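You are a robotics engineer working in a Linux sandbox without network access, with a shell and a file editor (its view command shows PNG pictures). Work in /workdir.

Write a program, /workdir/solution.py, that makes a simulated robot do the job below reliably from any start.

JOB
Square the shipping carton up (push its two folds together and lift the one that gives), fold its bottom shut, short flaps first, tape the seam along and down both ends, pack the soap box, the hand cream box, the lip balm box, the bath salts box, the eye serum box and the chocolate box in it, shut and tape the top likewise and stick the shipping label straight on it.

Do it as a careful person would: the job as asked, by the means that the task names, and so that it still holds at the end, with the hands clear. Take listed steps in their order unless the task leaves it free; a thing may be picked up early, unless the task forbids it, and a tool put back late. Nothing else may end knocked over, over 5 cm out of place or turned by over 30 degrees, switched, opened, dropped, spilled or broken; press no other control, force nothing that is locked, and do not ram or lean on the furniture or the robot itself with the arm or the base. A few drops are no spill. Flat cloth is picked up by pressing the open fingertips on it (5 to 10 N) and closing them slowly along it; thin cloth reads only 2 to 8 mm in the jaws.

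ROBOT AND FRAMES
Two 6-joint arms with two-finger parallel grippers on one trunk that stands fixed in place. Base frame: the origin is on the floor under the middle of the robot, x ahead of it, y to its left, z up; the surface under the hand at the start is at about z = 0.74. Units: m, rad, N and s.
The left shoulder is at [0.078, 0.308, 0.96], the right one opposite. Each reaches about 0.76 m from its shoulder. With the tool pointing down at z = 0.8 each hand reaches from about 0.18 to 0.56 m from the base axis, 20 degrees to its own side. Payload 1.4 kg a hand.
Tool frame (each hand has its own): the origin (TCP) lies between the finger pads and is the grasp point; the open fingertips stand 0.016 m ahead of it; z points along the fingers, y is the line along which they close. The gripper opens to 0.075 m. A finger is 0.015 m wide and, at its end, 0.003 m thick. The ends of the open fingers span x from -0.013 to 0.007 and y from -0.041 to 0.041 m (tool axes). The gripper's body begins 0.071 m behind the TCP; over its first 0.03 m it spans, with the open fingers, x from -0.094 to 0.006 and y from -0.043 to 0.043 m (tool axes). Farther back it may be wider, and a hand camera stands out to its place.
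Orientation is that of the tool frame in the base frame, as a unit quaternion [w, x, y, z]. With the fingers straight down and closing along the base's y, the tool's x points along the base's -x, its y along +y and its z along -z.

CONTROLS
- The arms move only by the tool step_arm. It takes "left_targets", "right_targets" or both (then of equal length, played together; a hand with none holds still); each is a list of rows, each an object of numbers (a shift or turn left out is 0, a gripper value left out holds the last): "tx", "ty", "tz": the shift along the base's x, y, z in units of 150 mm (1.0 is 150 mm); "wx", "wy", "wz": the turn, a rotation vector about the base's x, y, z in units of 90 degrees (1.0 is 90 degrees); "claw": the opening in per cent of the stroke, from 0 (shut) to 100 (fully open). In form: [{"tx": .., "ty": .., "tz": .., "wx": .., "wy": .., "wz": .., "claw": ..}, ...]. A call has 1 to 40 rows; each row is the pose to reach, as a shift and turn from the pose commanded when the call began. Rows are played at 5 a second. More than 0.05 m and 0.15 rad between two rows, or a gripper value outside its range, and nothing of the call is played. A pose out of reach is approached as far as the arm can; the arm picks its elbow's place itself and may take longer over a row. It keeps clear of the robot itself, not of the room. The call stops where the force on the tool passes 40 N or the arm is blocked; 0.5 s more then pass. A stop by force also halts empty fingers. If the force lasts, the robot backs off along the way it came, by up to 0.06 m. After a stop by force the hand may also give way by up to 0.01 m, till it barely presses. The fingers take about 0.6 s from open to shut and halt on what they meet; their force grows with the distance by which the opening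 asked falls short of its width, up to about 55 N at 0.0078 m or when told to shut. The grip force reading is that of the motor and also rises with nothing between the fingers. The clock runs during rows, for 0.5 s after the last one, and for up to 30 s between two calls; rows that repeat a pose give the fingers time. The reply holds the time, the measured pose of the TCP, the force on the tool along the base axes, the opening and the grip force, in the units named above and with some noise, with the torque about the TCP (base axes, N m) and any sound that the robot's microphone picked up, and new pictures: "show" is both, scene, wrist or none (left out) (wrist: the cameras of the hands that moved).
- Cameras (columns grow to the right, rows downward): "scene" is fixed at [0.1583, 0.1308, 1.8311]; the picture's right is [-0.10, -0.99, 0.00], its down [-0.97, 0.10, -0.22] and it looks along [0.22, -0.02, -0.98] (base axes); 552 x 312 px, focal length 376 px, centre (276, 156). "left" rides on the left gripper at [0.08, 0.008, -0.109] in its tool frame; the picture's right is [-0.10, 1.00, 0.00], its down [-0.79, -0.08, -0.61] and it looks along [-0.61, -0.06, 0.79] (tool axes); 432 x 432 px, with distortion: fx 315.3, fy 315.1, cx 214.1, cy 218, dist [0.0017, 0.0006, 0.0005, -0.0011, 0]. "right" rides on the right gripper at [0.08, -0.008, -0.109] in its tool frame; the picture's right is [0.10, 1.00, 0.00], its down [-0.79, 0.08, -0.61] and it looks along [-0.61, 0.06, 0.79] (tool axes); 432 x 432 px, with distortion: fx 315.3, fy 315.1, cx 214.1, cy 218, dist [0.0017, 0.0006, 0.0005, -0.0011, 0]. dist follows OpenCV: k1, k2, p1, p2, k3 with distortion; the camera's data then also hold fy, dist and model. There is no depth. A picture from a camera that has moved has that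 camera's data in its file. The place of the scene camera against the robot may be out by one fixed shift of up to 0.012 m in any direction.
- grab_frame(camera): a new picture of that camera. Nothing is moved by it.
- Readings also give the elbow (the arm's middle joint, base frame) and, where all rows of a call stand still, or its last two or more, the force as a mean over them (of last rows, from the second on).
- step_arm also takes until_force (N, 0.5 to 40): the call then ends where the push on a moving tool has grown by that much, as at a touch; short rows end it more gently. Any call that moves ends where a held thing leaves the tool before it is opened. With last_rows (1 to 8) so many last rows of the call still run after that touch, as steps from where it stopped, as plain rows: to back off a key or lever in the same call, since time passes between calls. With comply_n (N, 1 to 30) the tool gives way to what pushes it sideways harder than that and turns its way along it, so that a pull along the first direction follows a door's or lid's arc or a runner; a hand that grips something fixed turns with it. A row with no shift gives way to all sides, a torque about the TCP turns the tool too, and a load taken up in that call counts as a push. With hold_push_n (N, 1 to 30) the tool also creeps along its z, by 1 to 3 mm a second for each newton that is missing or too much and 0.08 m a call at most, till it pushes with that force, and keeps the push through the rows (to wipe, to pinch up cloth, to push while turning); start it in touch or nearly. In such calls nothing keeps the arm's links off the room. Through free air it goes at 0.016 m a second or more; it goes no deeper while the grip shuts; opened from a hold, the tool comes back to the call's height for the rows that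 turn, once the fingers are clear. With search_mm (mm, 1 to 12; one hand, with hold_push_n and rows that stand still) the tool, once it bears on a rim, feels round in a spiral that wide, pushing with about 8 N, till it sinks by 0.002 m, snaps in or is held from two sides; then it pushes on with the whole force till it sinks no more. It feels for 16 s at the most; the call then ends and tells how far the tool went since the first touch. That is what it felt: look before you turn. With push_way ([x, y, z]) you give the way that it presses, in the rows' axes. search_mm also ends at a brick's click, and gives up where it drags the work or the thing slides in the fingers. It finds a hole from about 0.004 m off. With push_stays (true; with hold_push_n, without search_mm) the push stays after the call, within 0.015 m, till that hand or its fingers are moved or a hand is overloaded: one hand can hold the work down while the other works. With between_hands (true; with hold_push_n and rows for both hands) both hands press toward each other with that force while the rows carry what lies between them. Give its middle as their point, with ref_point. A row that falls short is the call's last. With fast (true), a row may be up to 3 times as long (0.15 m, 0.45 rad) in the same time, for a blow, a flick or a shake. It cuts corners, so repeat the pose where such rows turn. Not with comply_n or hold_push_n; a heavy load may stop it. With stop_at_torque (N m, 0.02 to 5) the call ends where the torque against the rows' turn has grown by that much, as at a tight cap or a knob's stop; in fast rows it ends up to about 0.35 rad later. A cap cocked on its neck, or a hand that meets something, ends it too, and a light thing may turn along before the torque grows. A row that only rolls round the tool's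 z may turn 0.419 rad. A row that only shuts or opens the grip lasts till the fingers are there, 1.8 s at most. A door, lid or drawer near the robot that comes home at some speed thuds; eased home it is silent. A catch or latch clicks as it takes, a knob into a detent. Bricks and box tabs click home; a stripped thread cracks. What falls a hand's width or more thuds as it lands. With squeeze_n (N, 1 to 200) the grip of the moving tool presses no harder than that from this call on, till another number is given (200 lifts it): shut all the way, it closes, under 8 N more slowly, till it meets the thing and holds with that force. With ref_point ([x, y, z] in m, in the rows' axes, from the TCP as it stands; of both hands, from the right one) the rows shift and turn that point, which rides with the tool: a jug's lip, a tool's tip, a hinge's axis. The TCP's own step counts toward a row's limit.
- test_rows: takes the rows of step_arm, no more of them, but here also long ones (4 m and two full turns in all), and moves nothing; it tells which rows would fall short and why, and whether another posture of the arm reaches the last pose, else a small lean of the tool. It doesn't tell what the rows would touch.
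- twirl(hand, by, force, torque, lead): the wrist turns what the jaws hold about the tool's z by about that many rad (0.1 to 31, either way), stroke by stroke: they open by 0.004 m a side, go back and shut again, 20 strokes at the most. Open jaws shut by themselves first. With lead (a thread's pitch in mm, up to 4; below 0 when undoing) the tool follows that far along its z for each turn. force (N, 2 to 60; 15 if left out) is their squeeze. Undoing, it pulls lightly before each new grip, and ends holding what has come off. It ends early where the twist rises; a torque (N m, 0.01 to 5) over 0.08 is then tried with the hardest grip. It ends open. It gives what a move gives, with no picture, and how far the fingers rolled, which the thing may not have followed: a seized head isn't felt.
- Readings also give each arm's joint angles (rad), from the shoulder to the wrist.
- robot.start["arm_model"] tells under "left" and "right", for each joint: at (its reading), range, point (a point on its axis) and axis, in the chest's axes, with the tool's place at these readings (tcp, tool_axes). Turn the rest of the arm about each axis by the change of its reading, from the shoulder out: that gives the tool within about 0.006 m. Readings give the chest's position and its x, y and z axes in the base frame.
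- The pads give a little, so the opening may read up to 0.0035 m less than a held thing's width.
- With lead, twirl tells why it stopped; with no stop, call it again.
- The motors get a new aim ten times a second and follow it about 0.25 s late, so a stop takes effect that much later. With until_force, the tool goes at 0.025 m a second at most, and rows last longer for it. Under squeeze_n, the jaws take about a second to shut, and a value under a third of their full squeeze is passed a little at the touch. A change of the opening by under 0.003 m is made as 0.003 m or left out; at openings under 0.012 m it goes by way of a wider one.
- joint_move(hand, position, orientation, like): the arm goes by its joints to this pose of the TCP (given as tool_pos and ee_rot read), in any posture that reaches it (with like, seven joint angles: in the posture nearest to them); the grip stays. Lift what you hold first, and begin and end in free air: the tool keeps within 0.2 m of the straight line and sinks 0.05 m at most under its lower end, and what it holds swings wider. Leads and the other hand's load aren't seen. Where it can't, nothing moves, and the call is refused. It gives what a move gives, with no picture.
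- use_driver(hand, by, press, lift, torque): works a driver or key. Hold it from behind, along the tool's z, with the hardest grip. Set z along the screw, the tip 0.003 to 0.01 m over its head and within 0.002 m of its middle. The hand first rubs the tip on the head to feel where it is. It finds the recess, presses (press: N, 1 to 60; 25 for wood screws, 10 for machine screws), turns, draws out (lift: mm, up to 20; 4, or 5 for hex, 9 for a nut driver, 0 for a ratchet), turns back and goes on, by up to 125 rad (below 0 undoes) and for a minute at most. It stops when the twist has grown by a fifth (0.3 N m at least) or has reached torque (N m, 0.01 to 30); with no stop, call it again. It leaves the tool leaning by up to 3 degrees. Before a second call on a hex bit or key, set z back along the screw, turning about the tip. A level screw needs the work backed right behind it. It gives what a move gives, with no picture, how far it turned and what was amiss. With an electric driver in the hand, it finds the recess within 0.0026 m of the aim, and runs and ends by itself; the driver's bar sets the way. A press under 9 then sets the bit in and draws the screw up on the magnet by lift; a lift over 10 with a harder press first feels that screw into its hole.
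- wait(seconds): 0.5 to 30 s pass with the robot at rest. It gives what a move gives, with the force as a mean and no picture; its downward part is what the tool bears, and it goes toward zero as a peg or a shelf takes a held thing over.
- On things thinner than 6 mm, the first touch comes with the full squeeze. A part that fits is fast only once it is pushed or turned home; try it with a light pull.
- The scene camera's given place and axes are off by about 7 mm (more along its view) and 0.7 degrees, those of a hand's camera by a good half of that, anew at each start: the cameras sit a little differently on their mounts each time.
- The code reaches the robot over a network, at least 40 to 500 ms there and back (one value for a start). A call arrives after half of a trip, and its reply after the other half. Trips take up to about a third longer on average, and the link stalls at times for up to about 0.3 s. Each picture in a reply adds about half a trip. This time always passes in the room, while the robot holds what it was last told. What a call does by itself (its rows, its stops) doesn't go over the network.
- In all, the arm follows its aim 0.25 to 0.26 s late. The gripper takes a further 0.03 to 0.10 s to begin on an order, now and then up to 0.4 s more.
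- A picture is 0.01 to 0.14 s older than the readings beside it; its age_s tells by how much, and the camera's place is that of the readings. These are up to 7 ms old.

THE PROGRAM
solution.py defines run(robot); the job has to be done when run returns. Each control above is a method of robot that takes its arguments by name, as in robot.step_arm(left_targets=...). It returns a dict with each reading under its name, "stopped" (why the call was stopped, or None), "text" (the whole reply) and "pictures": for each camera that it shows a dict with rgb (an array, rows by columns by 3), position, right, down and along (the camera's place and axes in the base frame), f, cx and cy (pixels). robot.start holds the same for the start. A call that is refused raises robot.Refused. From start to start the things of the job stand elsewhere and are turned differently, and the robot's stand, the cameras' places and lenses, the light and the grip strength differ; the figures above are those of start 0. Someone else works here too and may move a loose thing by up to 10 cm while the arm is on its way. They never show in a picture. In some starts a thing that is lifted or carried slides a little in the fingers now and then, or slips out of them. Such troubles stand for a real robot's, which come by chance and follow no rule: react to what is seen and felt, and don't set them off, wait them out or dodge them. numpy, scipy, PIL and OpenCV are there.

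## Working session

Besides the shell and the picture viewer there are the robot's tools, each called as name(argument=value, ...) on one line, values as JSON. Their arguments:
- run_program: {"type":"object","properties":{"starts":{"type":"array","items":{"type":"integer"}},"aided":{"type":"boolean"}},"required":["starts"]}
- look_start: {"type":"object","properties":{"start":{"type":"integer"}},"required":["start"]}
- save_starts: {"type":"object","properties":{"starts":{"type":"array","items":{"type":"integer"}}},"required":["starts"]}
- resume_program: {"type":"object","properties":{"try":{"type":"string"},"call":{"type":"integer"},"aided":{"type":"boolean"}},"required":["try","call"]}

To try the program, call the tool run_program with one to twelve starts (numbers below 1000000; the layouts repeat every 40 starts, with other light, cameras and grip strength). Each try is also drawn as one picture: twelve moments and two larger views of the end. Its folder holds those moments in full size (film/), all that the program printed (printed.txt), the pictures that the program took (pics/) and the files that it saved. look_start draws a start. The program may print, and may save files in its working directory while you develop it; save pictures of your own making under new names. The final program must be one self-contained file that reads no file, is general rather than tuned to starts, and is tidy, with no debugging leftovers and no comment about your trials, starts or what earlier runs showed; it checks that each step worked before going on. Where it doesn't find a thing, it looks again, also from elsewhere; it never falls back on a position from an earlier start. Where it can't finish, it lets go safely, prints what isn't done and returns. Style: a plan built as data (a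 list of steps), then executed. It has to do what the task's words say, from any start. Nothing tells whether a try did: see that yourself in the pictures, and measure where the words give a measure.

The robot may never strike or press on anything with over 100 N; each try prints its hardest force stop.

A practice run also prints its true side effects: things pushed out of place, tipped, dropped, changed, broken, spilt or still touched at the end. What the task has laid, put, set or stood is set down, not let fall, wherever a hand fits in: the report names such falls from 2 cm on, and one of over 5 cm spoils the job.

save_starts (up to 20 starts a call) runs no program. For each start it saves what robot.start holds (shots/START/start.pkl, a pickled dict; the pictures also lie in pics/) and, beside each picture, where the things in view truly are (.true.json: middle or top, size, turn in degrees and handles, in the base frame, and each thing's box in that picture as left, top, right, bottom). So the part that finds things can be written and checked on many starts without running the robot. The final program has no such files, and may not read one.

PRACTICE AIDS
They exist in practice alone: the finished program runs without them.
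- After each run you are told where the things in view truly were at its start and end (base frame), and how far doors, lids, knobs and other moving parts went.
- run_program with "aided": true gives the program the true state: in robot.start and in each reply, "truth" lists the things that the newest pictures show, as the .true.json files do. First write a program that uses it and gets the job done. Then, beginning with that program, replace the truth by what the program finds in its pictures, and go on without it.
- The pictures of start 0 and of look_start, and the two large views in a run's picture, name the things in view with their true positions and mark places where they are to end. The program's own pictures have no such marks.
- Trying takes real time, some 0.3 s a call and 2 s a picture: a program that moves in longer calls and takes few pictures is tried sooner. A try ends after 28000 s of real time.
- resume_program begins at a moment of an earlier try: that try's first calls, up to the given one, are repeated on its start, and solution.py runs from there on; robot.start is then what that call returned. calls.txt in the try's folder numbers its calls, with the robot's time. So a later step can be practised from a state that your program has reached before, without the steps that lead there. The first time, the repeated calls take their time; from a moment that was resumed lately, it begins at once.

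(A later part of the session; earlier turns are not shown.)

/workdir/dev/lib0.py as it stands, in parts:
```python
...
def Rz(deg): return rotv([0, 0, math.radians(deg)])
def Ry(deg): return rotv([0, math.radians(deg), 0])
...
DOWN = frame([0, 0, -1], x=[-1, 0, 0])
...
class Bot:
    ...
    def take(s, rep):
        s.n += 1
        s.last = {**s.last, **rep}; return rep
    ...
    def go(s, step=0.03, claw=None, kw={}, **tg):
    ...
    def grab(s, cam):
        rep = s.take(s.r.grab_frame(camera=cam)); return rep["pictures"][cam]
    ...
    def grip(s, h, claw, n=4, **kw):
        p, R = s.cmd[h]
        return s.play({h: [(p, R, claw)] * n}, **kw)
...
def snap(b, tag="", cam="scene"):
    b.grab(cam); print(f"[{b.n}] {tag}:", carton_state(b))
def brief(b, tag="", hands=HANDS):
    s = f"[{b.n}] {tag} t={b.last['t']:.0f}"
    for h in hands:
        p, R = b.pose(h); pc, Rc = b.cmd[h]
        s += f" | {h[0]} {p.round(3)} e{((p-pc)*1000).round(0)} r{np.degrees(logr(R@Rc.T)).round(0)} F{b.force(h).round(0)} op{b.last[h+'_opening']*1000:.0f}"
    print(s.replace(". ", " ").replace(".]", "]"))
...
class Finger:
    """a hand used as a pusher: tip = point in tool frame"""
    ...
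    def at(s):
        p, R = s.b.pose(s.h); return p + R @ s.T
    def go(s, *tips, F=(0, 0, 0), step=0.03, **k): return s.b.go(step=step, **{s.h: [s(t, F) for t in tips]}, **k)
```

View /tmp/m.png

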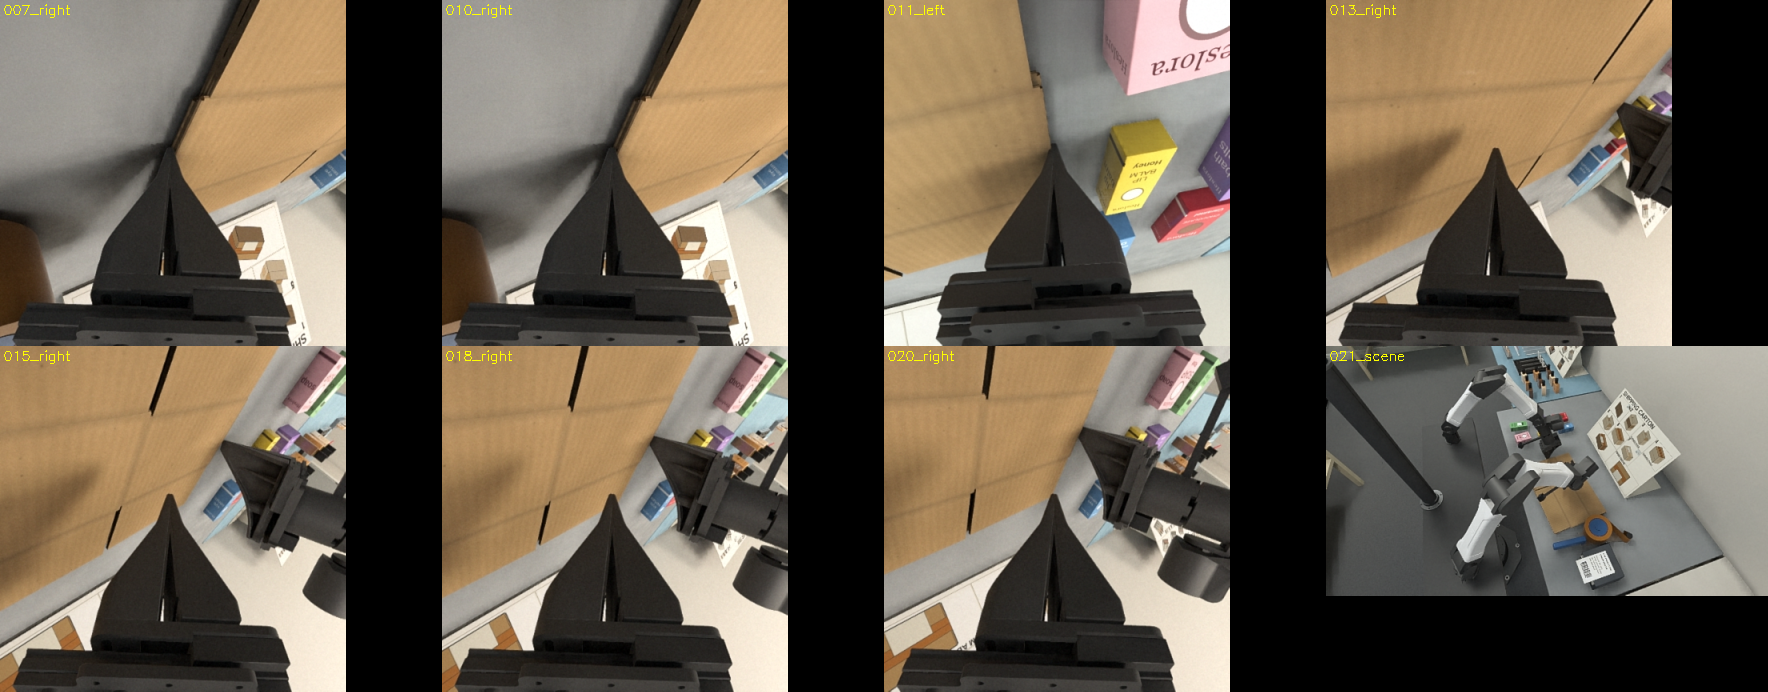

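```bash
cd /workdir; ls; ls dev; cat dev/lib0.py
```

```text
__pycache__
dev
pics
runs
shots
solution.py
start0
e1.py
e2.py
e3.py
e4.py
last.sh
lib0.py
mk.sh
mont.py
pe.py
reach.py
import math, time
import numpy as np
import cv2
from scipy.spatial.transform import Rotation as Rot

MODEL = {'arm_model': {'left': {'at': [-0.09041, 0.15795, 0.0, 1.75493, 1.22819, 1.58371, -0.09669], 'range': [[-2.58309, 3.01942], [-1.53589, 2.05949], [0.0, 0.0], [0.03491, 3.05433], [-1.53589, 1.53589], [0.03491, 3.10669], [-2.05949, 2.05949]], 'point': [[0.06, 0.3, -0.0409], [0.0799, 0.3018, 0.0], [0.0799, 0.3018, 0.0], [0.1213, 0.3055, 0.2607], [0.3712, 0.3282, 0.2351], [0.4105, 0.3318, 0.1611], [0.3712, 0.3287, 0.1258]], 'axis': [[0.0, 0.0, -1.0], [-0.0902, 0.9959, 0.0], [0.0, 0.0, 0.0], [-0.0902, 0.9959, 0.0], [-0.0902, 0.9959, 0.0], [0.9959, 0.0902, 0.0005], [0.0006, -0.013, 0.9999]], 'slides': [False, False, False, False, False, False, False], 'tcp': [0.3271, 0.3306, -0.0052], 'tool_axes': [[-1.0, 0.0064, 0.0007], [0.0064, 0.9999, 0.013], [-0.0006, 0.013, -0.9999]]}, 'right': {'at': [0.78976, 0.33807, 0.0, 1.52751, 1.27479, 1.57272, 0.78697], 'range': [[-2.58309, 3.01942], [-1.53589, 2.05949], [0.0, 0.0], [0.03491, 3.05433], [-1.53589, 1.53589], [0.03491, 3.10669], [-2.05949, 2.05949]], 'point': [[0.06, -0.3, -0.0409], [0.0741, -0.2858, 0.0], [0.0741, -0.2858, 0.0], [0.1357, -0.2236, 0.2491], [0.313, -0.0447, 0.2353], [0.3409, -0.0166, 0.1613], [0.3132, -0.0447, 0.126]], 'axis': [[0.0, 0.0, 1.0], [-0.7102, 0.704, 0.0], [0.0, 0.0, 0.0], [-0.7102, 0.704, 0.0], [-0.7102, 0.704, 0.0], [-0.704, -0.7102, -0.0012], [0.0022, -0.0005, -1.0]], 'slides': [False, False, False, False, False, False, False], 'tcp': [0.2695, -0.0449, -0.0051], 'tool_axes': [[-1.0, -0.0028, -0.0022], [-0.0028, 1.0, -0.0005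], [0.0022, -0.0005, -1.0]]}}, 'chest position': [-0.0, 0.0, 0.9602]}
KP = np.array([80, 80, 80, 10, 10, 10.0])
HANDS = ("left", "right")
def V(*a): return np.array(a, float)
def unit(v):
    v = np.asarray(v, float); return v / (np.linalg.norm(v) + 1e-12)
def rotv(v): return Rot.from_rotvec(np.asarray(v, float)).as_matrix()
def logr(R): return Rot.from_matrix(R).as_rotvec()
def quat_to_R(q): return Rot.from_quat([q[1], q[2], q[3], q[0]]).as_matrix()
def R_to_quat(R):
    x, y, z, w = Rot.from_matrix(R).as_quat(); return [float(w), float(x), float(y), float(z)]
def frame(z, x=None, y=None):
    z = unit(z)
    if x is not None:
        x = unit(np.asarray(x, float) - z * np.dot(x, z)); y = np.cross(z, x)
    else:
        y = unit(np.asarray(y, float) - z * np.dot(y, z)); x = np.cross(y, z)
    return np.stack([x, y, z], 1)
def Rz(deg): return rotv([0, 0, math.radians(deg)])
def Ry(deg): return rotv([0, math.radians(deg), 0])
def Rx(deg): return rotv([math.radians(deg), 0, 0])
DOWN = frame([0, 0, -1], x=[-1, 0, 0])

def rodr(a, t):
    K = np.array([[0, -a[2], a[1]], [a[2], 0, -a[0]], [-a[1], a[0], 0]])
    return np.eye(3) + math.sin(t) * K + (1 - math.cos(t)) * K @ K

class Kin:
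    IDX = [0, 1, 3, 4, 5, 6]
    def __init__(s, start, hand):
        m = start["arm_model"][hand]
        c = np.array(start["chest position"]); 
        s.at = np.array(m["at"])[s.IDX]; s.lim = np.array(m["range"])[s.IDX]
        s.pt = np.array(m["point"])[s.IDX] + c
        s.ax = np.array([unit(a) for a in np.array(m["axis"])[s.IDX]])
        s.p0 = np.array(m["tcp"]) + c
        s.R0 = Rot.from_matrix(np.array(m["tool_axes"]).T).as_matrix()
    def fk(s, q, full=False):
        R = np.eye(3); t = np.zeros(3); P = []; A = []
        for i in range(6):
            P.append(R @ s.pt[i] + t); A.append(R @ s.ax[i])
            r = rodr(s.ax[i], q[i] - s.at[i])
            t = t + R @ (s.pt[i] - r @ s.pt[i]); R = R @ r
        p = R @ s.p0 + t
        if full: return p, R @ s.R0, np.array(P), np.array(A)
        return p, R @ s.R0
    def jac(s, q):
        p, R, P, A = s.fk(q, True)
        return np.vstack([np.cross(A, p - P).T, A.T])
    def ik(s, p, R, q0, n=60):
        q = np.array(q0, float)
        for _ in range(n):
            pp, RR, P, A = s.fk(q, True)
            e = np.r_[p - pp, 0.2 * logr(R @ RR.T)]
            if e @ e < 1e-9: break
            J = np.vstack([np.cross(A, pp - P).T, 0.2 * A.T])
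            dq = J.T @ np.linalg.solve(J @ J.T + 1e-4 * np.eye(6), e)
            dq *= min(1, 0.5 / (np.abs(dq).max() + 1e-9))
            q = np.clip(q + dq, s.lim[:, 0], s.lim[:, 1])
        return q, float(np.linalg.norm(e))
    def margin(s, q): return float(np.minimum(q - s.lim[:, 0], s.lim[:, 1] - q).min())

class Bot:
    def __init__(s, robot):
        s.r = robot; s.last = robot.start; s.n = 0
        s.kin = {h: Kin(robot.start if "arm_model" in robot.start else MODEL, h) for h in HANDS}
        s.cmd = {h: s.pose(h) for h in HANDS}
    def pose(s, h): return np.array(s.last[h + "_tool_pos"]), quat_to_R(s.last[h + "_ee_rot"])
    def q(s, h): return np.array(s.last[h + "_joint angles"])[Kin.IDX]
    def force(s, h): return np.array(s.last[h + "_contact_force"])
    def take(s, rep):
        s.n += 1
        s.last = {**s.last, **rep}; return rep
    def log(s):
        import pickle
        with open("log.pkl", "ab") as f:
            pickle.dump(dict(n=s.n, cmd=dict(s.cmd), **{k: v for k, v in s.last.items() if k != "pictures"}), f)
    def bias(s, h, p, R, F, at=None, M=(0, 0, 0)):
        """pose to command so that the tool stands at p, R while it exerts F at the point 'at'"""
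        k = s.kin[h]; q, e = k.ik(np.array(p, float), R, s.q(h))
        F = np.array(F, float); M = np.array(M, float) + (np.cross(np.array(at) - p, F) if at is not None else 0)
        return k.fk(q + k.jac(q).T @ np.r_[F, M] / KP)
    def play(s, paths, **kw):
        """paths: hand -> list of (p, R, claw)"""
        n = max(len(p) for p in paths.values())
        if s.kin:
            for h, path in paths.items():
                q = s.q(h)
                for j, (p, R, c) in enumerate(path):
                    q, e = s.kin[h].ik(p, R, q)
                    if e > 2e-3:
                        print(f"  IK! {h} row {j}/{len(path)} e={e:.4f} p={p.round(3)} q={q.round(2)}"); break
        for i in range(0, n, 40):
            a = {}
            for h, path in paths.items():
                path = (path + [path[-1]] * (n - len(path)))[i:i + 40]
                p0, R0 = s.cmd[h]; rows = []
                for p, R, c in path:
                    t = (p - p0) / 0.15; w = logr(R @ R0.T) / (math.pi / 2)
                    row = dict(zip(("tx", "ty", "tz", "wx", "wy", "wz"), map(float, np.r_[t, w])))
                    if c is not None: row["claw"] = float(c)
                    rows.append(row)
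                a[h + "_targets"] = rows
            rep = s.take(s.r.step_arm(**a, **kw))
            for h, path in paths.items():
                pp = (path + [path[-1]] * (n - len(path)))[i:i + 40][-1]
                s.cmd[h] = (pp[0], pp[1])
            extra = [l for l in rep["text"].split("\n") if not l.startswith(("t:", "left_", "right_", "left joints", "right joints", "chest", "truth"))]
            if extra: print(f"  [{s.n}] NOTE", [e[:110] for e in extra])
            if rep["stopped"] or any("short" in l or "reach" in l for l in extra):
                for h in paths: s.cmd[h] = s.pose(h)
                break
        s.log()
        return rep
    def line(s, a, b, step=0.03, rstep=0.12, claw=None, n=None):
        (p0, R0), (p1, R1) = a, b
        w = logr(R1 @ R0.T)
        n = n or max(1, math.ceil(np.linalg.norm(p1 - p0) / step), math.ceil(np.linalg.norm(w) / rstep))
        return [(p0 + (p1 - p0) * k / n, rotv(w * k / n) @ R0, claw) for k in range(1, n + 1)]
    def go(s, step=0.03, claw=None, kw={}, **tg):
        paths = {}
        for h, way in tg.items():
            if isinstance(way, tuple): way = [way]
            cur = s.cmd[h]; path = []
            for p, R in way:
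                b = (np.array(p, float), cur[1] if R is None else R)
                path += s.line(cur, b, step, claw=claw); cur = b
            paths[h] = path
        return s.play(paths, **kw)
    def grab(s, cam):
        rep = s.take(s.r.grab_frame(camera=cam)); return rep["pictures"][cam]
    def show(s, tag="", hands=HANDS):
        for h in hands:
            p, R = s.pose(h); pc, Rc = s.cmd[h]
            print(f"[{s.n}] {tag} t={s.last['t']:.1f} {h[0]} p={p.round(4)} err={((p-pc)*1000).round(1)} rerr={np.degrees(logr(R@Rc.T)).round(1)} F={s.force(h)} op={s.last[h+'_opening']} q={s.q(h).round(2)}")
    def truth(s, name):
        for t in s.last.get("truth", []):
            if t["name"] == name: return t
    def grip(s, h, claw, n=4, **kw):
        p, R = s.cmd[h]
        return s.play({h: [(p, R, claw)] * n}, **kw)
    def settle(s, h, p, R, n=2):
        for _ in range(n):
            pm, Rm = s.pose(h); pc, Rc = s.cmd[h]
            s.go(**{h: (pc + (p - pm), R @ Rm.T @ Rc)})
def cam_pose(hand, eye, at, up):
    """tool pose that puts the hand camera at eye looking at 'at' with picture-up 'up'"""
    sg = 1 if hand == "right" else -1
    along = unit([-0.61, 0.06 * sg, 0.79]); down = unit([-0.79, 0.08 * sg, -0.61])
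    C = frame(along, y=down)
    W = frame(np.array(at) - np.array(eye), y=-np.array(up, float))
    R = W @ C.T
    return np.array(eye) - R @ V(0.08, -0.008 * sg, -0.109), R
def carton_state(b):
    out = []
    for t in b.last.get("truth", []):
        n = t["name"]
        if n == "shipping carton": out.insert(0, f"C{t['centre']} yaw {t['yaw']} tilt {t['tilt']}")
        elif n.startswith("shipping carton") and "now" in t:
            out.append("".join(w[0].upper() if i == 0 else w[0] for i, w in enumerate(n.split()[2:4])).replace("Fb","Fb") + f"={t['now']:.0f}")
    return " ".join(out[:1] + sorted(out[1:]))
def snap(b, tag="", cam="scene"):
    b.grab(cam); print(f"[{b.n}] {tag}:", carton_state(b))
def brief(b, tag="", hands=HANDS):
    s = f"[{b.n}] {tag} t={b.last['t']:.0f}"
    for h in hands:
        p, R = b.pose(h); pc, Rc = b.cmd[h]
        s += f" | {h[0]} {p.round(3)} e{((p-pc)*1000).round(0)} r{np.degrees(logr(R@Rc.T)).round(0)} F{b.force(h).round(0)} op{b.last[h+'_opening']*1000:.0f}"
    print(s.replace(". ", " ").replace(".]", "]"))
np.set_printoptions(suppress=True, linewidth=200)
class Finger:
    """a hand used as a pusher: tip = point in tool frame"""
    def __init__(s, b, h, R, T=(0, 0, 0.016)): s.b, s.h, s.R, s.T = b, h, R, np.array(T, float)
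    def __call__(s, tip, F=(0, 0, 0), R=None):
        R = s.R if R is None else R
        return s.b.bias(s.h, np.array(tip, float) - R @ s.T, R, F, tip)
    def at(s):
        p, R = s.b.pose(s.h); return p + R @ s.T
    def go(s, *tips, F=(0, 0, 0), step=0.03, **k): return s.b.go(step=step, **{s.h: [s(t, F) for t in tips]}, **k)
```

```bash
cd /workdir; cat dev/e4.py; cat dev/mk.sh dev/last.sh dev/mont.py dev/reach.py; ls runs 2>/dev/null; ls -d */
```

```text
def run(robot):
    b = Bot(robot)
    cx, cy = 0.485, 0.11
    L = Finger(b, 'left', Ry(-20) @ Rx(10) @ DOWN); R = Finger(b, 'right', Ry(-20) @ Rx(8) @ DOWN)
    b.go(right=R([cx, cy - 0.272, 0.85]), left=L([cx, cy + 0.155, 0.85]), claw=0)
    b.go(left=L([cx, cy + 0.155, 0.735]), right=R([cx, cy - 0.272, 0.735]), step=0.015); brief(b, 'touch')
    zl = L.at()[2]; zr = R.at()[2]
    R.go([cx, cy - 0.225, zr + 0.001], step=0.005)
    R.R = Ry(-20) @ Rx(30) @ DOWN
    R.go([cx, cy - 0.235, zr + 0.001], step=0.005); cy += 0.035
    for F in (5, 15):
        b.go(left=L([cx, cy + 0.116, zl], (0, -F, -1)), right=R([cx, cy - 0.264, zr], (0, F, 0)), step=0.008); brief(b, F); snap(b, F, 'right')
    b.grab('left')
    for dz, F in ((0.02, 15), (0.02, 22), (0.05, 22), (0.09, 22)):
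        b.go(left=L([cx, cy + 0.116, zl], (0, -F, -1-F*dz/0.37)), right=R([cx, cy - 0.264+dz*dz/0.74, zr + dz], (0, F, -F*dz/0.37)), step=0.005); brief(b, F); snap(b, F, 'right')
    snap(b)
#!/bin/bash
cd /workdir/dev; cat "$@" > /workdir/solution.py; python3 -m py_compile /workdir/solution.py
#!/bin/bash
ls -d /workdir/runs/* | sort | tail -${1:-1} | head -1
import sys,cv2,glob,numpy as np
out=sys.argv[1]; cols=int(sys.argv[2]); sc=float(sys.argv[3]); fs=sys.argv[4:]
ims=[]
for f in fs:
    im=cv2.imread(f); im=cv2.resize(im,None,fx=sc,fy=sc,interpolation=cv2.INTER_CUBIC if sc>1 else cv2.INTER_AREA)
    cv2.putText(im,f.split('/')[-1][:-4],(3,14),0,0.45,(0,255,255),1); ims.append(im)
h=max(i.shape[0] for i in ims); w=max(i.shape[1] for i in ims)
rows=(len(ims)+cols-1)//cols
M=np.zeros((rows*h,cols*w,3),np.uint8)
for k,i in enumerate(ims): M[k//cols*h:k//cols*h+i.shape[0],k%cols*w:k%cols*w+i.shape[1]]=i
cv2.imwrite(out,M)
import pickle
from lib0 import *
S=pickle.load(open('../shots/3/start.pkl','rb'))
K={h:Kin(S,h) for h in HANDS}
def solve(h,p,R,q0=None):
    k=K[h]; best=None
    sg=1 if h=='right' else -1
    az=math.atan2(p[1]+0.3*sg,p[0]-0.06)*sg
    for q in ([q0] if q0 is not None else [])+[[az,0.5,1.4,1.0,1.57,az],[az,0.3,1.9,0.0,1.57,0],[az,0.3,1.9,0.0,1.57,1.5],[az,0.3,1.9,0.0,1.57,-1.5]]:
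        q,e=k.ik(np.array(p,float),R,q)
        if e<5e-4: return q,e
        if best is None or e<best[1]: best=(q,e)
    return best
if __name__=='__main__':
  for tilt in (-30,0,20,45,70,90):
    print('tilt fwd',tilt)
    for z in (0.75,0.8,0.85,0.9,0.95,1.0,1.05,1.1,1.2):
        ok=[r for r in np.arange(0.05,0.8,0.01) if solve('right',V(0.06+r,-0.3,z),Ry(-tilt)@DOWN)[1]<5e-4]
        print('  ',z,(round(ok[0],2),round(ok[-1],2)) if ok else None,end='')
    print()
  p,R,P,A=K['right'].fk(np.array([0,0,1.57,0,1.57,0]),True); print(p,R,P,A)
002_start1
004_start3
005_start3
006_start4
007_start19
008_start19
009_start19
010_start19
011_start19
012_start13
013_start13
__pycache__/
dev/
pics/
runs/
shots/
start0/
```

```bash
cd /workdir; cat > dev/e5.py <<'E'
def run(robot):
    b = Bot(robot)
    cx, cy = 0.485, 0.11
    L = Finger(b, 'left', Ry(-15) @ DOWN); R = Finger(b, 'right', Ry(-30) @ Rz(90) @ DOWN)
    hx = cx - 0.048; y = cy - 0.19
    b.go(right=R([hx - 0.10, y, 0.83]), left=L([cx, cy + 0.04, 0.83]), claw=0)
    b.go(left=L([cx, cy + 0.04, 0.73]), right=R([hx - 0.10, y, 0.736]), step=0.015); brief(b, 'touch')
    zr = R.at()[2]; b.grab('right')
    R.go([hx - 0.058, y, zr], step=0.008); brief(b, 'in'); snap(b, 'in', 'right')
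    for a in (15, 35):
        t = math.radians(a)
        R.go([hx - 0.055 * math.cos(t), y, zr + 0.07 * math.sin(t)], step=0.006); brief(b, a); snap(b, a, 'right')
    R.go([hx + 0.0, y, zr + 0.055], step=0.008); snap(b, 'up', 'right')
    R.go([hx + 0.035, y, zr + 0.05], step=0.008); snap(b, 'over', 'right')
    R.go([hx - 0.07, y, zr + 0.07], step=0.015); snap(b, 'free', 'right')
    b.take(robot.wait(seconds=10)); snap(b, 'wait')
E
dev/mk.sh lib0.py e5.py
```

```text
(no output)
```

run_program(starts=[13], aided=true)

```text
start 13: the program ran to its end; ended at 27 s after 17 calls; force stops 1, the hardest at 40 N; side effects: order box left is still touched; picture: runs/014_start13/film.png
truly, at the start (base frame, m): shipping carton middle [0.485, 0.11, 0.742], turned -90.0 degrees; soap box middle [0.39, 0.31, 0.754], turned -86.0 degrees; shipping carton inside top [0.443, 0.11, 0.818], turned -90.0 degrees; hand cream box middle [0.39, 0.405, 0.755], turned -95.0 degrees; lip balm box middle [0.512, 0.31, 0.752], turned -93.0 degrees; bath salts box middle [0.512, 0.405, 0.756], turned -84.0 degrees; eye serum box middle [0.634, 0.31, 0.756], turned -88.0 degrees; chocolate box middle [0.634, 0.405, 0.751], turned -94.0 degrees; shipping label middle [0.47, -0.41, 0.815], turned -90.0 degrees; shipping carton back bottom flap middle [0.399, -0.04, 0.751], turned to 0.0 degrees (shut 90.0, open 0.0); shipping carton front bottom flap middle [0.399, 0.11, 0.742], turned to 0.0 degrees (shut 90.0, open 0.0); shipping carton left bottom flap middle [0.403, 0.145, 0.748], turned to 0.0 degrees (shut 90.0, open 0.0); shipping carton back wall middle [0.485, -0.04, 0.751], turned to 178.0 degrees (shut 90.0, open 0.0); shipping carton left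 wall middle [0.485, 0.145, 0.748], turned to 2.0 degrees (shut 90.0, open 0.0); shipping carton back top flap middle [0.571, -0.04, 0.751], turned to 0.0 degrees (shut 90.0, open 0.0); shipping carton front top flap middle [0.571, 0.11, 0.742], turned to 0.0 degrees (shut 90.0, open 0.0)
truly, at the end (base frame, m): shipping carton middle [0.493, 0.113, 0.742], turned -85.0 degrees; soap box middle [0.39, 0.31, 0.754], turned -86.0 degrees; shipping carton inside top [0.451, 0.109, 0.818], turned -85.0 degrees; hand cream box middle [0.39, 0.405, 0.755], turned -95.0 degrees; lip balm box middle [0.512, 0.31, 0.752], turned -93.0 degrees; bath salts box middle [0.512, 0.405, 0.756], turned -84.0 degrees; eye serum box middle [0.634, 0.31, 0.756], turned -88.0 degrees; chocolate box middle [0.634, 0.405, 0.751], turned -94.0 degrees; shipping label middle [0.47, -0.41, 0.815], turned -90.0 degrees; shipping carton left wall middle [0.489, 0.148, 0.748], turned to 2.0 degrees (shut 90.0, open 0.0); shipping carton left bottom flap middle [0.407, 0.141, 0.748], turned to 0.0 degrees (shut 90.0, open 0.0); shipping carton left top flap middle [0.572, 0.155, 0.748], turned to 0.0 degrees (shut 90.0, open 0.0); shipping carton front bottom flap middle [0.407, 0.105, 0.742], turned to 0.0 degrees (shut 90.0, open 0.0); shipping carton right bottom flap middle [0.427, -0.079, 0.744], turned to -0.0 degrees (shut 90.0, open 0.0); shipping carton back bottom flap middle [0.42, -0.044, 0.751], turned to -0.7 degrees (shut 90.0, open 0.0); shipping carton front top flap middle [0.579, 0.121, 0.742], turned to 0.1 degrees (shut 90.0, open 0.0)
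truly, parts that move: shipping carton back bottom flap turns from 90 (shut) to 0 (open) degrees: 0 at the start, -0.7 to 0 on the way, -0.7 at the end; shipping carton front bottom flap turns from 90 (shut) to 0 (open) degrees: 0 at the start, 0 to 0 on the way, 0 at the end; shipping carton left bottom flap turns from 90 (shut) to 0 (open) degrees: 0 at the start, 0 to 0 on the way, 0 at the end; shipping carton back wall turns from 90 (shut) to 0 (open) degrees: 178 at the start, 178 to 178 on the way, 178 at the end; shipping carton left wall turns from 90 (shut) to 0 (open) degrees: 2 at the start, 2 to 2 on the way, 2 at the end; shipping carton back top flap turns from 90 (shut) to 0 (open) degrees: 0 at the start, 0 to 0 on the way, 0 at the end; shipping carton front top flap turns from 90 (shut) to 0 (open) degrees: 0 at the start, 0 to 0.1 on the way, 0.1 at the end; shipping carton left top flap turns from 90 (shut) to 0 (open) degrees: 0 at the start, 0 to 0 on the way, 0 at the end
[2] touch t=5 | l [0.482 0.15  0.767] e[ 2 -1 21] r[-0 -0  0] F[-4  1  9] op0 | r [ 0.328 -0.079  0.758] e[-1  1  8] r[ 0 -0  0] F[-4  0  6] op0
  [4] NOTE ['stops so far: 1, the hardest at 40 N', 'stopped in row 5 (right hand): the force on the tool passed its limit at 40 N (the readings are from after the']
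[4] in t=7 | l [0.482 0.149 0.769] e[ 2 -1 24] r[-0  0  0] F[ 1 -1  0] op0 | r [ 0.344 -0.079  0.76 ] e[0 0 0] r[0 0 0] F[-1 -2  2] op0
[5] in: C[0.488, 0.111, 0.742] yaw -88.0 tilt 0 Bb=-1 Fb=0 Ft=0 Lb=0 Lt=0 Lw=2 Rb=-0
  [6] NOTE ['stops so far: 1, the hardest at 40 N']
[6] 15 t=9 | l [0.482 0.149 0.769] e[ 2 -1 24] r[-0  0  0] F[-0 -1  0] op0 | r [ 0.371 -0.08   0.771] e[-5 -0 -5] r[-0  1  0] F[-1 -0 -0] op0
[7] 15: C[0.493, 0.113, 0.742] yaw -85.0 tilt 0 Bb=-1 Fb=0 Ft=0 Lb=0 Lt=0 Lw=2 Rb=-0
  [8] NOTE ['stops so far: 1, the hardest at 40 N']
[8] 35 t=10 | l [0.482 0.149 0.769] e[ 2 -1 24] r[-0  0  0] F[1 0 0] op0 | r [ 0.381 -0.08   0.793] e[-3 -0 -5] r[-0  1  0] F[-1  0 -0] op0
[9] 35: C[0.493, 0.113, 0.742] yaw -85.0 tilt 0 Bb=-1 Fb=0 Ft=0 Lb=0 Lt=0 Lw=2 Rb=-0
  [10] NOTE ['stops so far: 1, the hardest at 40 N']
[11] up: C[0.493, 0.113, 0.742] yaw -85.0 tilt 0 Bb=-1 Fb=0 Lb=0 Lt=0 Lw=2 Rb=-0 Rw=2
  [12] NOTE ['stops so far: 1, the hardest at 40 N']
[13] over: C[0.493, 0.113, 0.742] yaw -85.0 tilt 0 Bb=-1 Bw=178 Lb=0 Lt=0 Lw=2 Rb=-0 Rw=2
  [14] NOTE ['stops so far: 1, the hardest at 40 N']
[15] free: C[0.493, 0.113, 0.742] yaw -85.0 tilt 0 Bb=-1 Fb=0 Ft=0 Lb=0 Lt=0 Lw=2 Rb=-0
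[17] wait: C[0.493, 0.113, 0.742] yaw -85.0 tilt 0 Bb=-1 Fb=0 Ft=0 Lb=0 Lt=0 Lw=2 Rb=-0
```

```bash
cd /workdir; R=$(dev/last.sh); ls $R $R/pics; python3 dev/mont.py pics/m.png 3 1 $(ls $R/pics/*right.png | tail -7 | head -6)
```

```text
/workdir/runs/014_start13:
calls.txt
film
film.png
log.pkl
pics
printed.txt
solution.py

/workdir/runs/014_start13/pics:
000_left.json
000_left.png
000_right.json
000_right.png
000_scene.json
000_scene.png
004_right.json
004_right.png
006_right.json
006_right.png
008_right.json
008_right.png
011_right.json
011_right.png
013_right.json
013_right.png
015_right.json
015_right.png
018_right.json
018_right.png
021_scene.json
021_scene.png
```

View /workdir/pics/m.png

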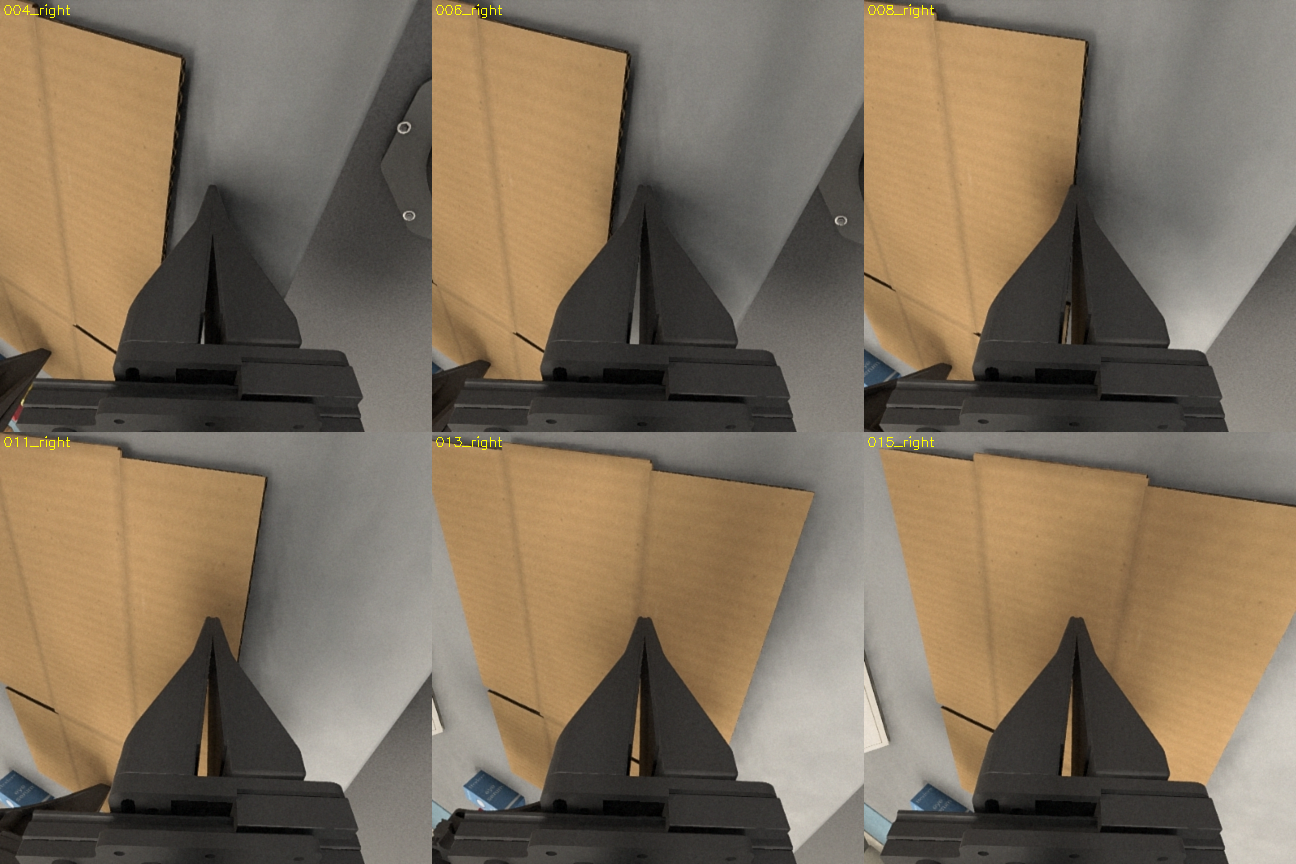

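```bash
cd /workdir
python3 - <<'E'
import re
s=open('dev/lib0.py').read()
s=s.replace('''"chest", "truth"))]''','''"chest", "truth", "stops so far"))]''')
s+='''
def hover(F, tip, n=2):
    """bring the measured tip to 'tip' by correcting the command"""
    b = F.b
    for _ in range(n):
        e = np.array(tip) - F.at()
        if np.linalg.norm(e) < 0.0012: break
        p, R = b.cmd[F.h]; b.go(**{F.h: (p + e, R)})
def shift(b, h, *ds, step=0.01, **k):
    p, R = b.cmd[h]
    return b.go(step=step, **{h: [(p + np.array(d, float), R) for d in ds]}, **k)
'''
open('dev/lib0.py','w').write(s)
E
cat > dev/e5.py <<'E'
def run(robot):
    b = Bot(robot)
    cx, cy = 0.485, 0.11
    L = Finger(b, 'left', Ry(-15) @ DOWN); R = Finger(b, 'right', Ry(-25) @ Rz(90) @ DOWN, T=(0, -0.039, 0.016))
    if (R.R @ R.T)[0] > 0.01: R.T[1] *= -1
    hx = cx - 0.048; y = cy - 0.18
    b.go(right=R([hx - 0.095, y, 0.83]), left=L([cx, cy - 0.0, 0.83]), claw=100)
    b.go(left=L([cx, cy - 0.0, 0.728]), right=R([hx - 0.095, y, 0.734]), step=0.015); brief(b, 'touch')
    zr = R.at()[2]; b.grab('right')
    R.go([hx - 0.095, y, zr + 0.012]); hover(R, [hx - 0.095, y, zr + 0.003]); brief(b, R.at())
    shift(b, 'right', (0.035, 0, 0), step=0.008); brief(b, R.at()); snap(b, 'in', 'right')
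    for a in (15, 35):
        t = math.radians(a)
        R.go([hx - 0.06 * math.cos(t), y, zr + 0.007 + 0.06 * math.sin(t)], step=0.006); brief(b, a); snap(b, a, 'right')
    R.R = Ry(-5) @ Rz(90) @ DOWN
    R.go([hx - 0.035, y, zr + 0.045], step=0.008); snap(b, 'up', 'right')
    b.grip('right', 0); brief(b, 'pinch'); snap(b, 'pinch', 'right')
    b.grip('right', 100); snap(b, 'free', 'right')
    shift(b, 'right', (-0.02, 0, 0.02), (-0.02, 0, 0.08), step=0.02); snap(b, 'free', 'right')
    b.take(robot.wait(seconds=10)); snap(b, 'wait', 'right')
E
dev/mk.sh lib0.py e5.py
```

```text
(no output)
```

run_program(starts=[13], aided=true)

```text
start 13: the program ran to its end; ended at 30 s after 22 calls; force stops 0; side effects: order box left is still touched; picture: runs/015_start13/film.png
truly, at the start (base frame, m): shipping carton middle [0.485, 0.11, 0.742], turned -90.0 degrees; soap box middle [0.39, 0.31, 0.754], turned -86.0 degrees; shipping carton inside top [0.443, 0.11, 0.818], turned -90.0 degrees; hand cream box middle [0.39, 0.405, 0.755], turned -95.0 degrees; lip balm box middle [0.512, 0.31, 0.752], turned -93.0 degrees; bath salts box middle [0.512, 0.405, 0.756], turned -84.0 degrees; eye serum box middle [0.634, 0.31, 0.756], turned -88.0 degrees; chocolate box middle [0.634, 0.405, 0.751], turned -94.0 degrees; shipping label middle [0.47, -0.41, 0.815], turned -90.0 degrees; shipping carton back bottom flap middle [0.399, -0.04, 0.751], turned to 0.0 degrees (shut 90.0, open 0.0); shipping carton front bottom flap middle [0.399, 0.11, 0.742], turned to 0.0 degrees (shut 90.0, open 0.0); shipping carton left bottom flap middle [0.403, 0.145, 0.748], turned to 0.0 degrees (shut 90.0, open 0.0); shipping carton back wall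 middle [0.485, -0.04, 0.751], turned to 178.0 degrees (shut 90.0, open 0.0); shipping carton left wall middle [0.485, 0.145, 0.748], turned to 2.0 degrees (shut 90.0, open 0.0); shipping carton back top flap middle [0.571, -0.04, 0.751], turned to 0.0 degrees (shut 90.0, open 0.0); shipping carton front top flap middle [0.571, 0.11, 0.742], turned to 0.0 degrees (shut 90.0, open 0.0)
truly, at the end (base frame, m): shipping carton middle [0.491, 0.107, 0.742], turned -88.0 degrees; soap box middle [0.39, 0.31, 0.754], turned -86.0 degrees; shipping carton inside top [0.449, 0.105, 0.818], turned -88.0 degrees; hand cream box middle [0.39, 0.405, 0.755], turned -95.0 degrees; lip balm box middle [0.512, 0.31, 0.752], turned -93.0 degrees; bath salts box middle [0.512, 0.405, 0.756], turned -84.0 degrees; eye serum box middle [0.634, 0.31, 0.756], turned -88.0 degrees; chocolate box middle [0.634, 0.405, 0.751], turned -94.0 degrees; shipping label middle [0.47, -0.41, 0.815], turned -90.0 degrees; shipping carton left wall middle [0.49, 0.142, 0.748], turned to 2.0 degrees (shut 90.0, open 0.0); shipping carton front bottom flap middle [0.405, 0.103, 0.742], turned to 0.0 degrees (shut 90.0, open 0.0); shipping carton left bottom flap middle [0.407, 0.139, 0.748], turned to 0.0 degrees (shut 90.0, open 0.0); shipping carton front top flap middle [0.577, 0.11, 0.742], turned to 0.0 degrees (shut 90.0, open 0.0); shipping carton left top flap middle [0.572, 0.145, 0.748], turned to 0.0 degrees (shut 90.0, open 0.0); shipping carton back bottom flap middle [0.411, -0.046, 0.752], turned to -1.2 degrees (shut 90.0, open 0.0); shipping carton right bottom flap middle [0.416, -0.081, 0.744], turned to -0.0 degrees (shut 90.0, open 0.0)
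truly, parts that move: shipping carton back bottom flap turns from 90 (shut) to 0 (open) degrees: 0 at the start, -1.2 to 0 on the way, -1.2 at the end; shipping carton front bottom flap turns from 90 (shut) to 0 (open) degrees: 0 at the start, 0 to 0 on the way, 0 at the end; shipping carton left bottom flap turns from 90 (shut) to 0 (open) degrees: 0 at the start, 0 to 0 on the way, 0 at the end; shipping carton back wall turns from 90 (shut) to 0 (open) degrees: 178 at the start, 178 to 178 on the way, 178 at the end; shipping carton left wall turns from 90 (shut) to 0 (open) degrees: 2 at the start, 2 to 2 on the way, 2 at the end; shipping carton back top flap turns from 90 (shut) to 0 (open) degrees: 0 at the start, 0 to 0 on the way, 0 at the end; shipping carton front top flap turns from 90 (shut) to 0 (open) degrees: 0 at the start, 0 to 0 on the way, 0 at the end; shipping carton left top flap turns from 90 (shut) to 0 (open) degrees: 0 at the start, 0 to 0 on the way, 0 at the end
[2] touch t=5 | l [0.483 0.108 0.77 ] e[ 2 -2 27] r[-1 -0 -1] F[-2  2 11] op75 | r [ 0.37  -0.069  0.774] e[-1  1  9] r[ 0 -0 -0] F[-3  1  7] op75
[6] [ 0.34405713 -0.06855079  0.74578825] t=8 | l [0.483 0.108 0.77 ] e[ 2 -2 27] r[-1 -0 -1] F[-2  2 11] op75 | r [ 0.372 -0.069  0.777] e[-1  2  3] r[ 0 -0 -0] F[ 0  1 -1] op75
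[7] [ 0.36735273 -0.07496437  0.74283491] t=10 | l [0.487 0.106 0.77 ] e[ 6 -4 27] r[-1 -1 -1] F[-2  1  7] op75 | r [ 0.397 -0.075  0.773] e[-12  -4  -1] r[-1  2  0] F[-3 -1  2] op75
[8] in: C[0.489, 0.108, 0.742] yaw -88.0 tilt 0 Bb=-0 Fb=0 Ft=0 Lb=0 Lt=0 Lw=2 Rb=-0
[9] 15 t=11 | l [0.49  0.105 0.77 ] e[ 9 -5 27] r[-1 -2 -1] F[-1  1  8] op75 | r [ 0.401 -0.072  0.79 ] e[-6 -2 -6] r[-0  1 -0] F[ 0  1 -1] op75
[10] 15: C[0.491, 0.107, 0.742] yaw -88.0 tilt 0 Bb=-1 Fb=0 Ft=0 Lb=0 Lt=0 Lw=2 Rb=-0
[11] 35 t=13 | l [0.49  0.105 0.77 ] e[ 9 -5 27] r[-1 -2 -1] F[-1  1  9] op75 | r [ 0.414 -0.07   0.811] e[-3  0 -4] r[ 0  1 -0] F[ 2  2 -1] op75
[12] 35: C[0.491, 0.107, 0.742] yaw -88.0 tilt 0 Bb=-1 Fb=0 Ft=0 Lb=0 Lt=0 Lw=2 Rb=-0
[14] up: C[0.491, 0.107, 0.742] yaw -88.0 tilt 0 Bb=-1 Bw=178 Fb=0 Ft=0 Lb=0 Lw=2 Rb=-0
[15] pinch t=16 | l [0.49  0.105 0.77 ] e[ 9 -5 27] r[-1 -2 -1] F[-2  1 10] op75 | r [ 0.438 -0.07   0.808] e[-1 -0  1] r[ 0 -0 -0] F[-1 -1 -0] op0
[16] pinch: C[0.491, 0.107, 0.742] yaw -88.0 tilt 0 Bb=-1 Bw=178 Fb=0 Ft=0 Lb=0 Lw=2 Rb=-0
[18] free: C[0.491, 0.107, 0.742] yaw -88.0 tilt 0 Bb=-1 Bw=178 Fb=0 Ft=0 Lb=0 Lw=2 Rb=-0
[20] free: C[0.491, 0.107, 0.742] yaw -88.0 tilt 0 Bb=-1 Fb=0 Ft=0 Lb=0 Lt=0 Lw=2 Rb=-0
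[22] wait: C[0.491, 0.107, 0.742] yaw -88.0 tilt 0 Bb=-1 Fb=0 Ft=0 Lb=0 Lt=0 Lw=2 Rb=-0
```

```bash
cd /workdir; R=$(dev/last.sh); python3 dev/mont.py pics/m.png 4 0.8 $(ls $R/pics/*right.png | tail -n +2 | head -4)
```

```text
(no output)
```

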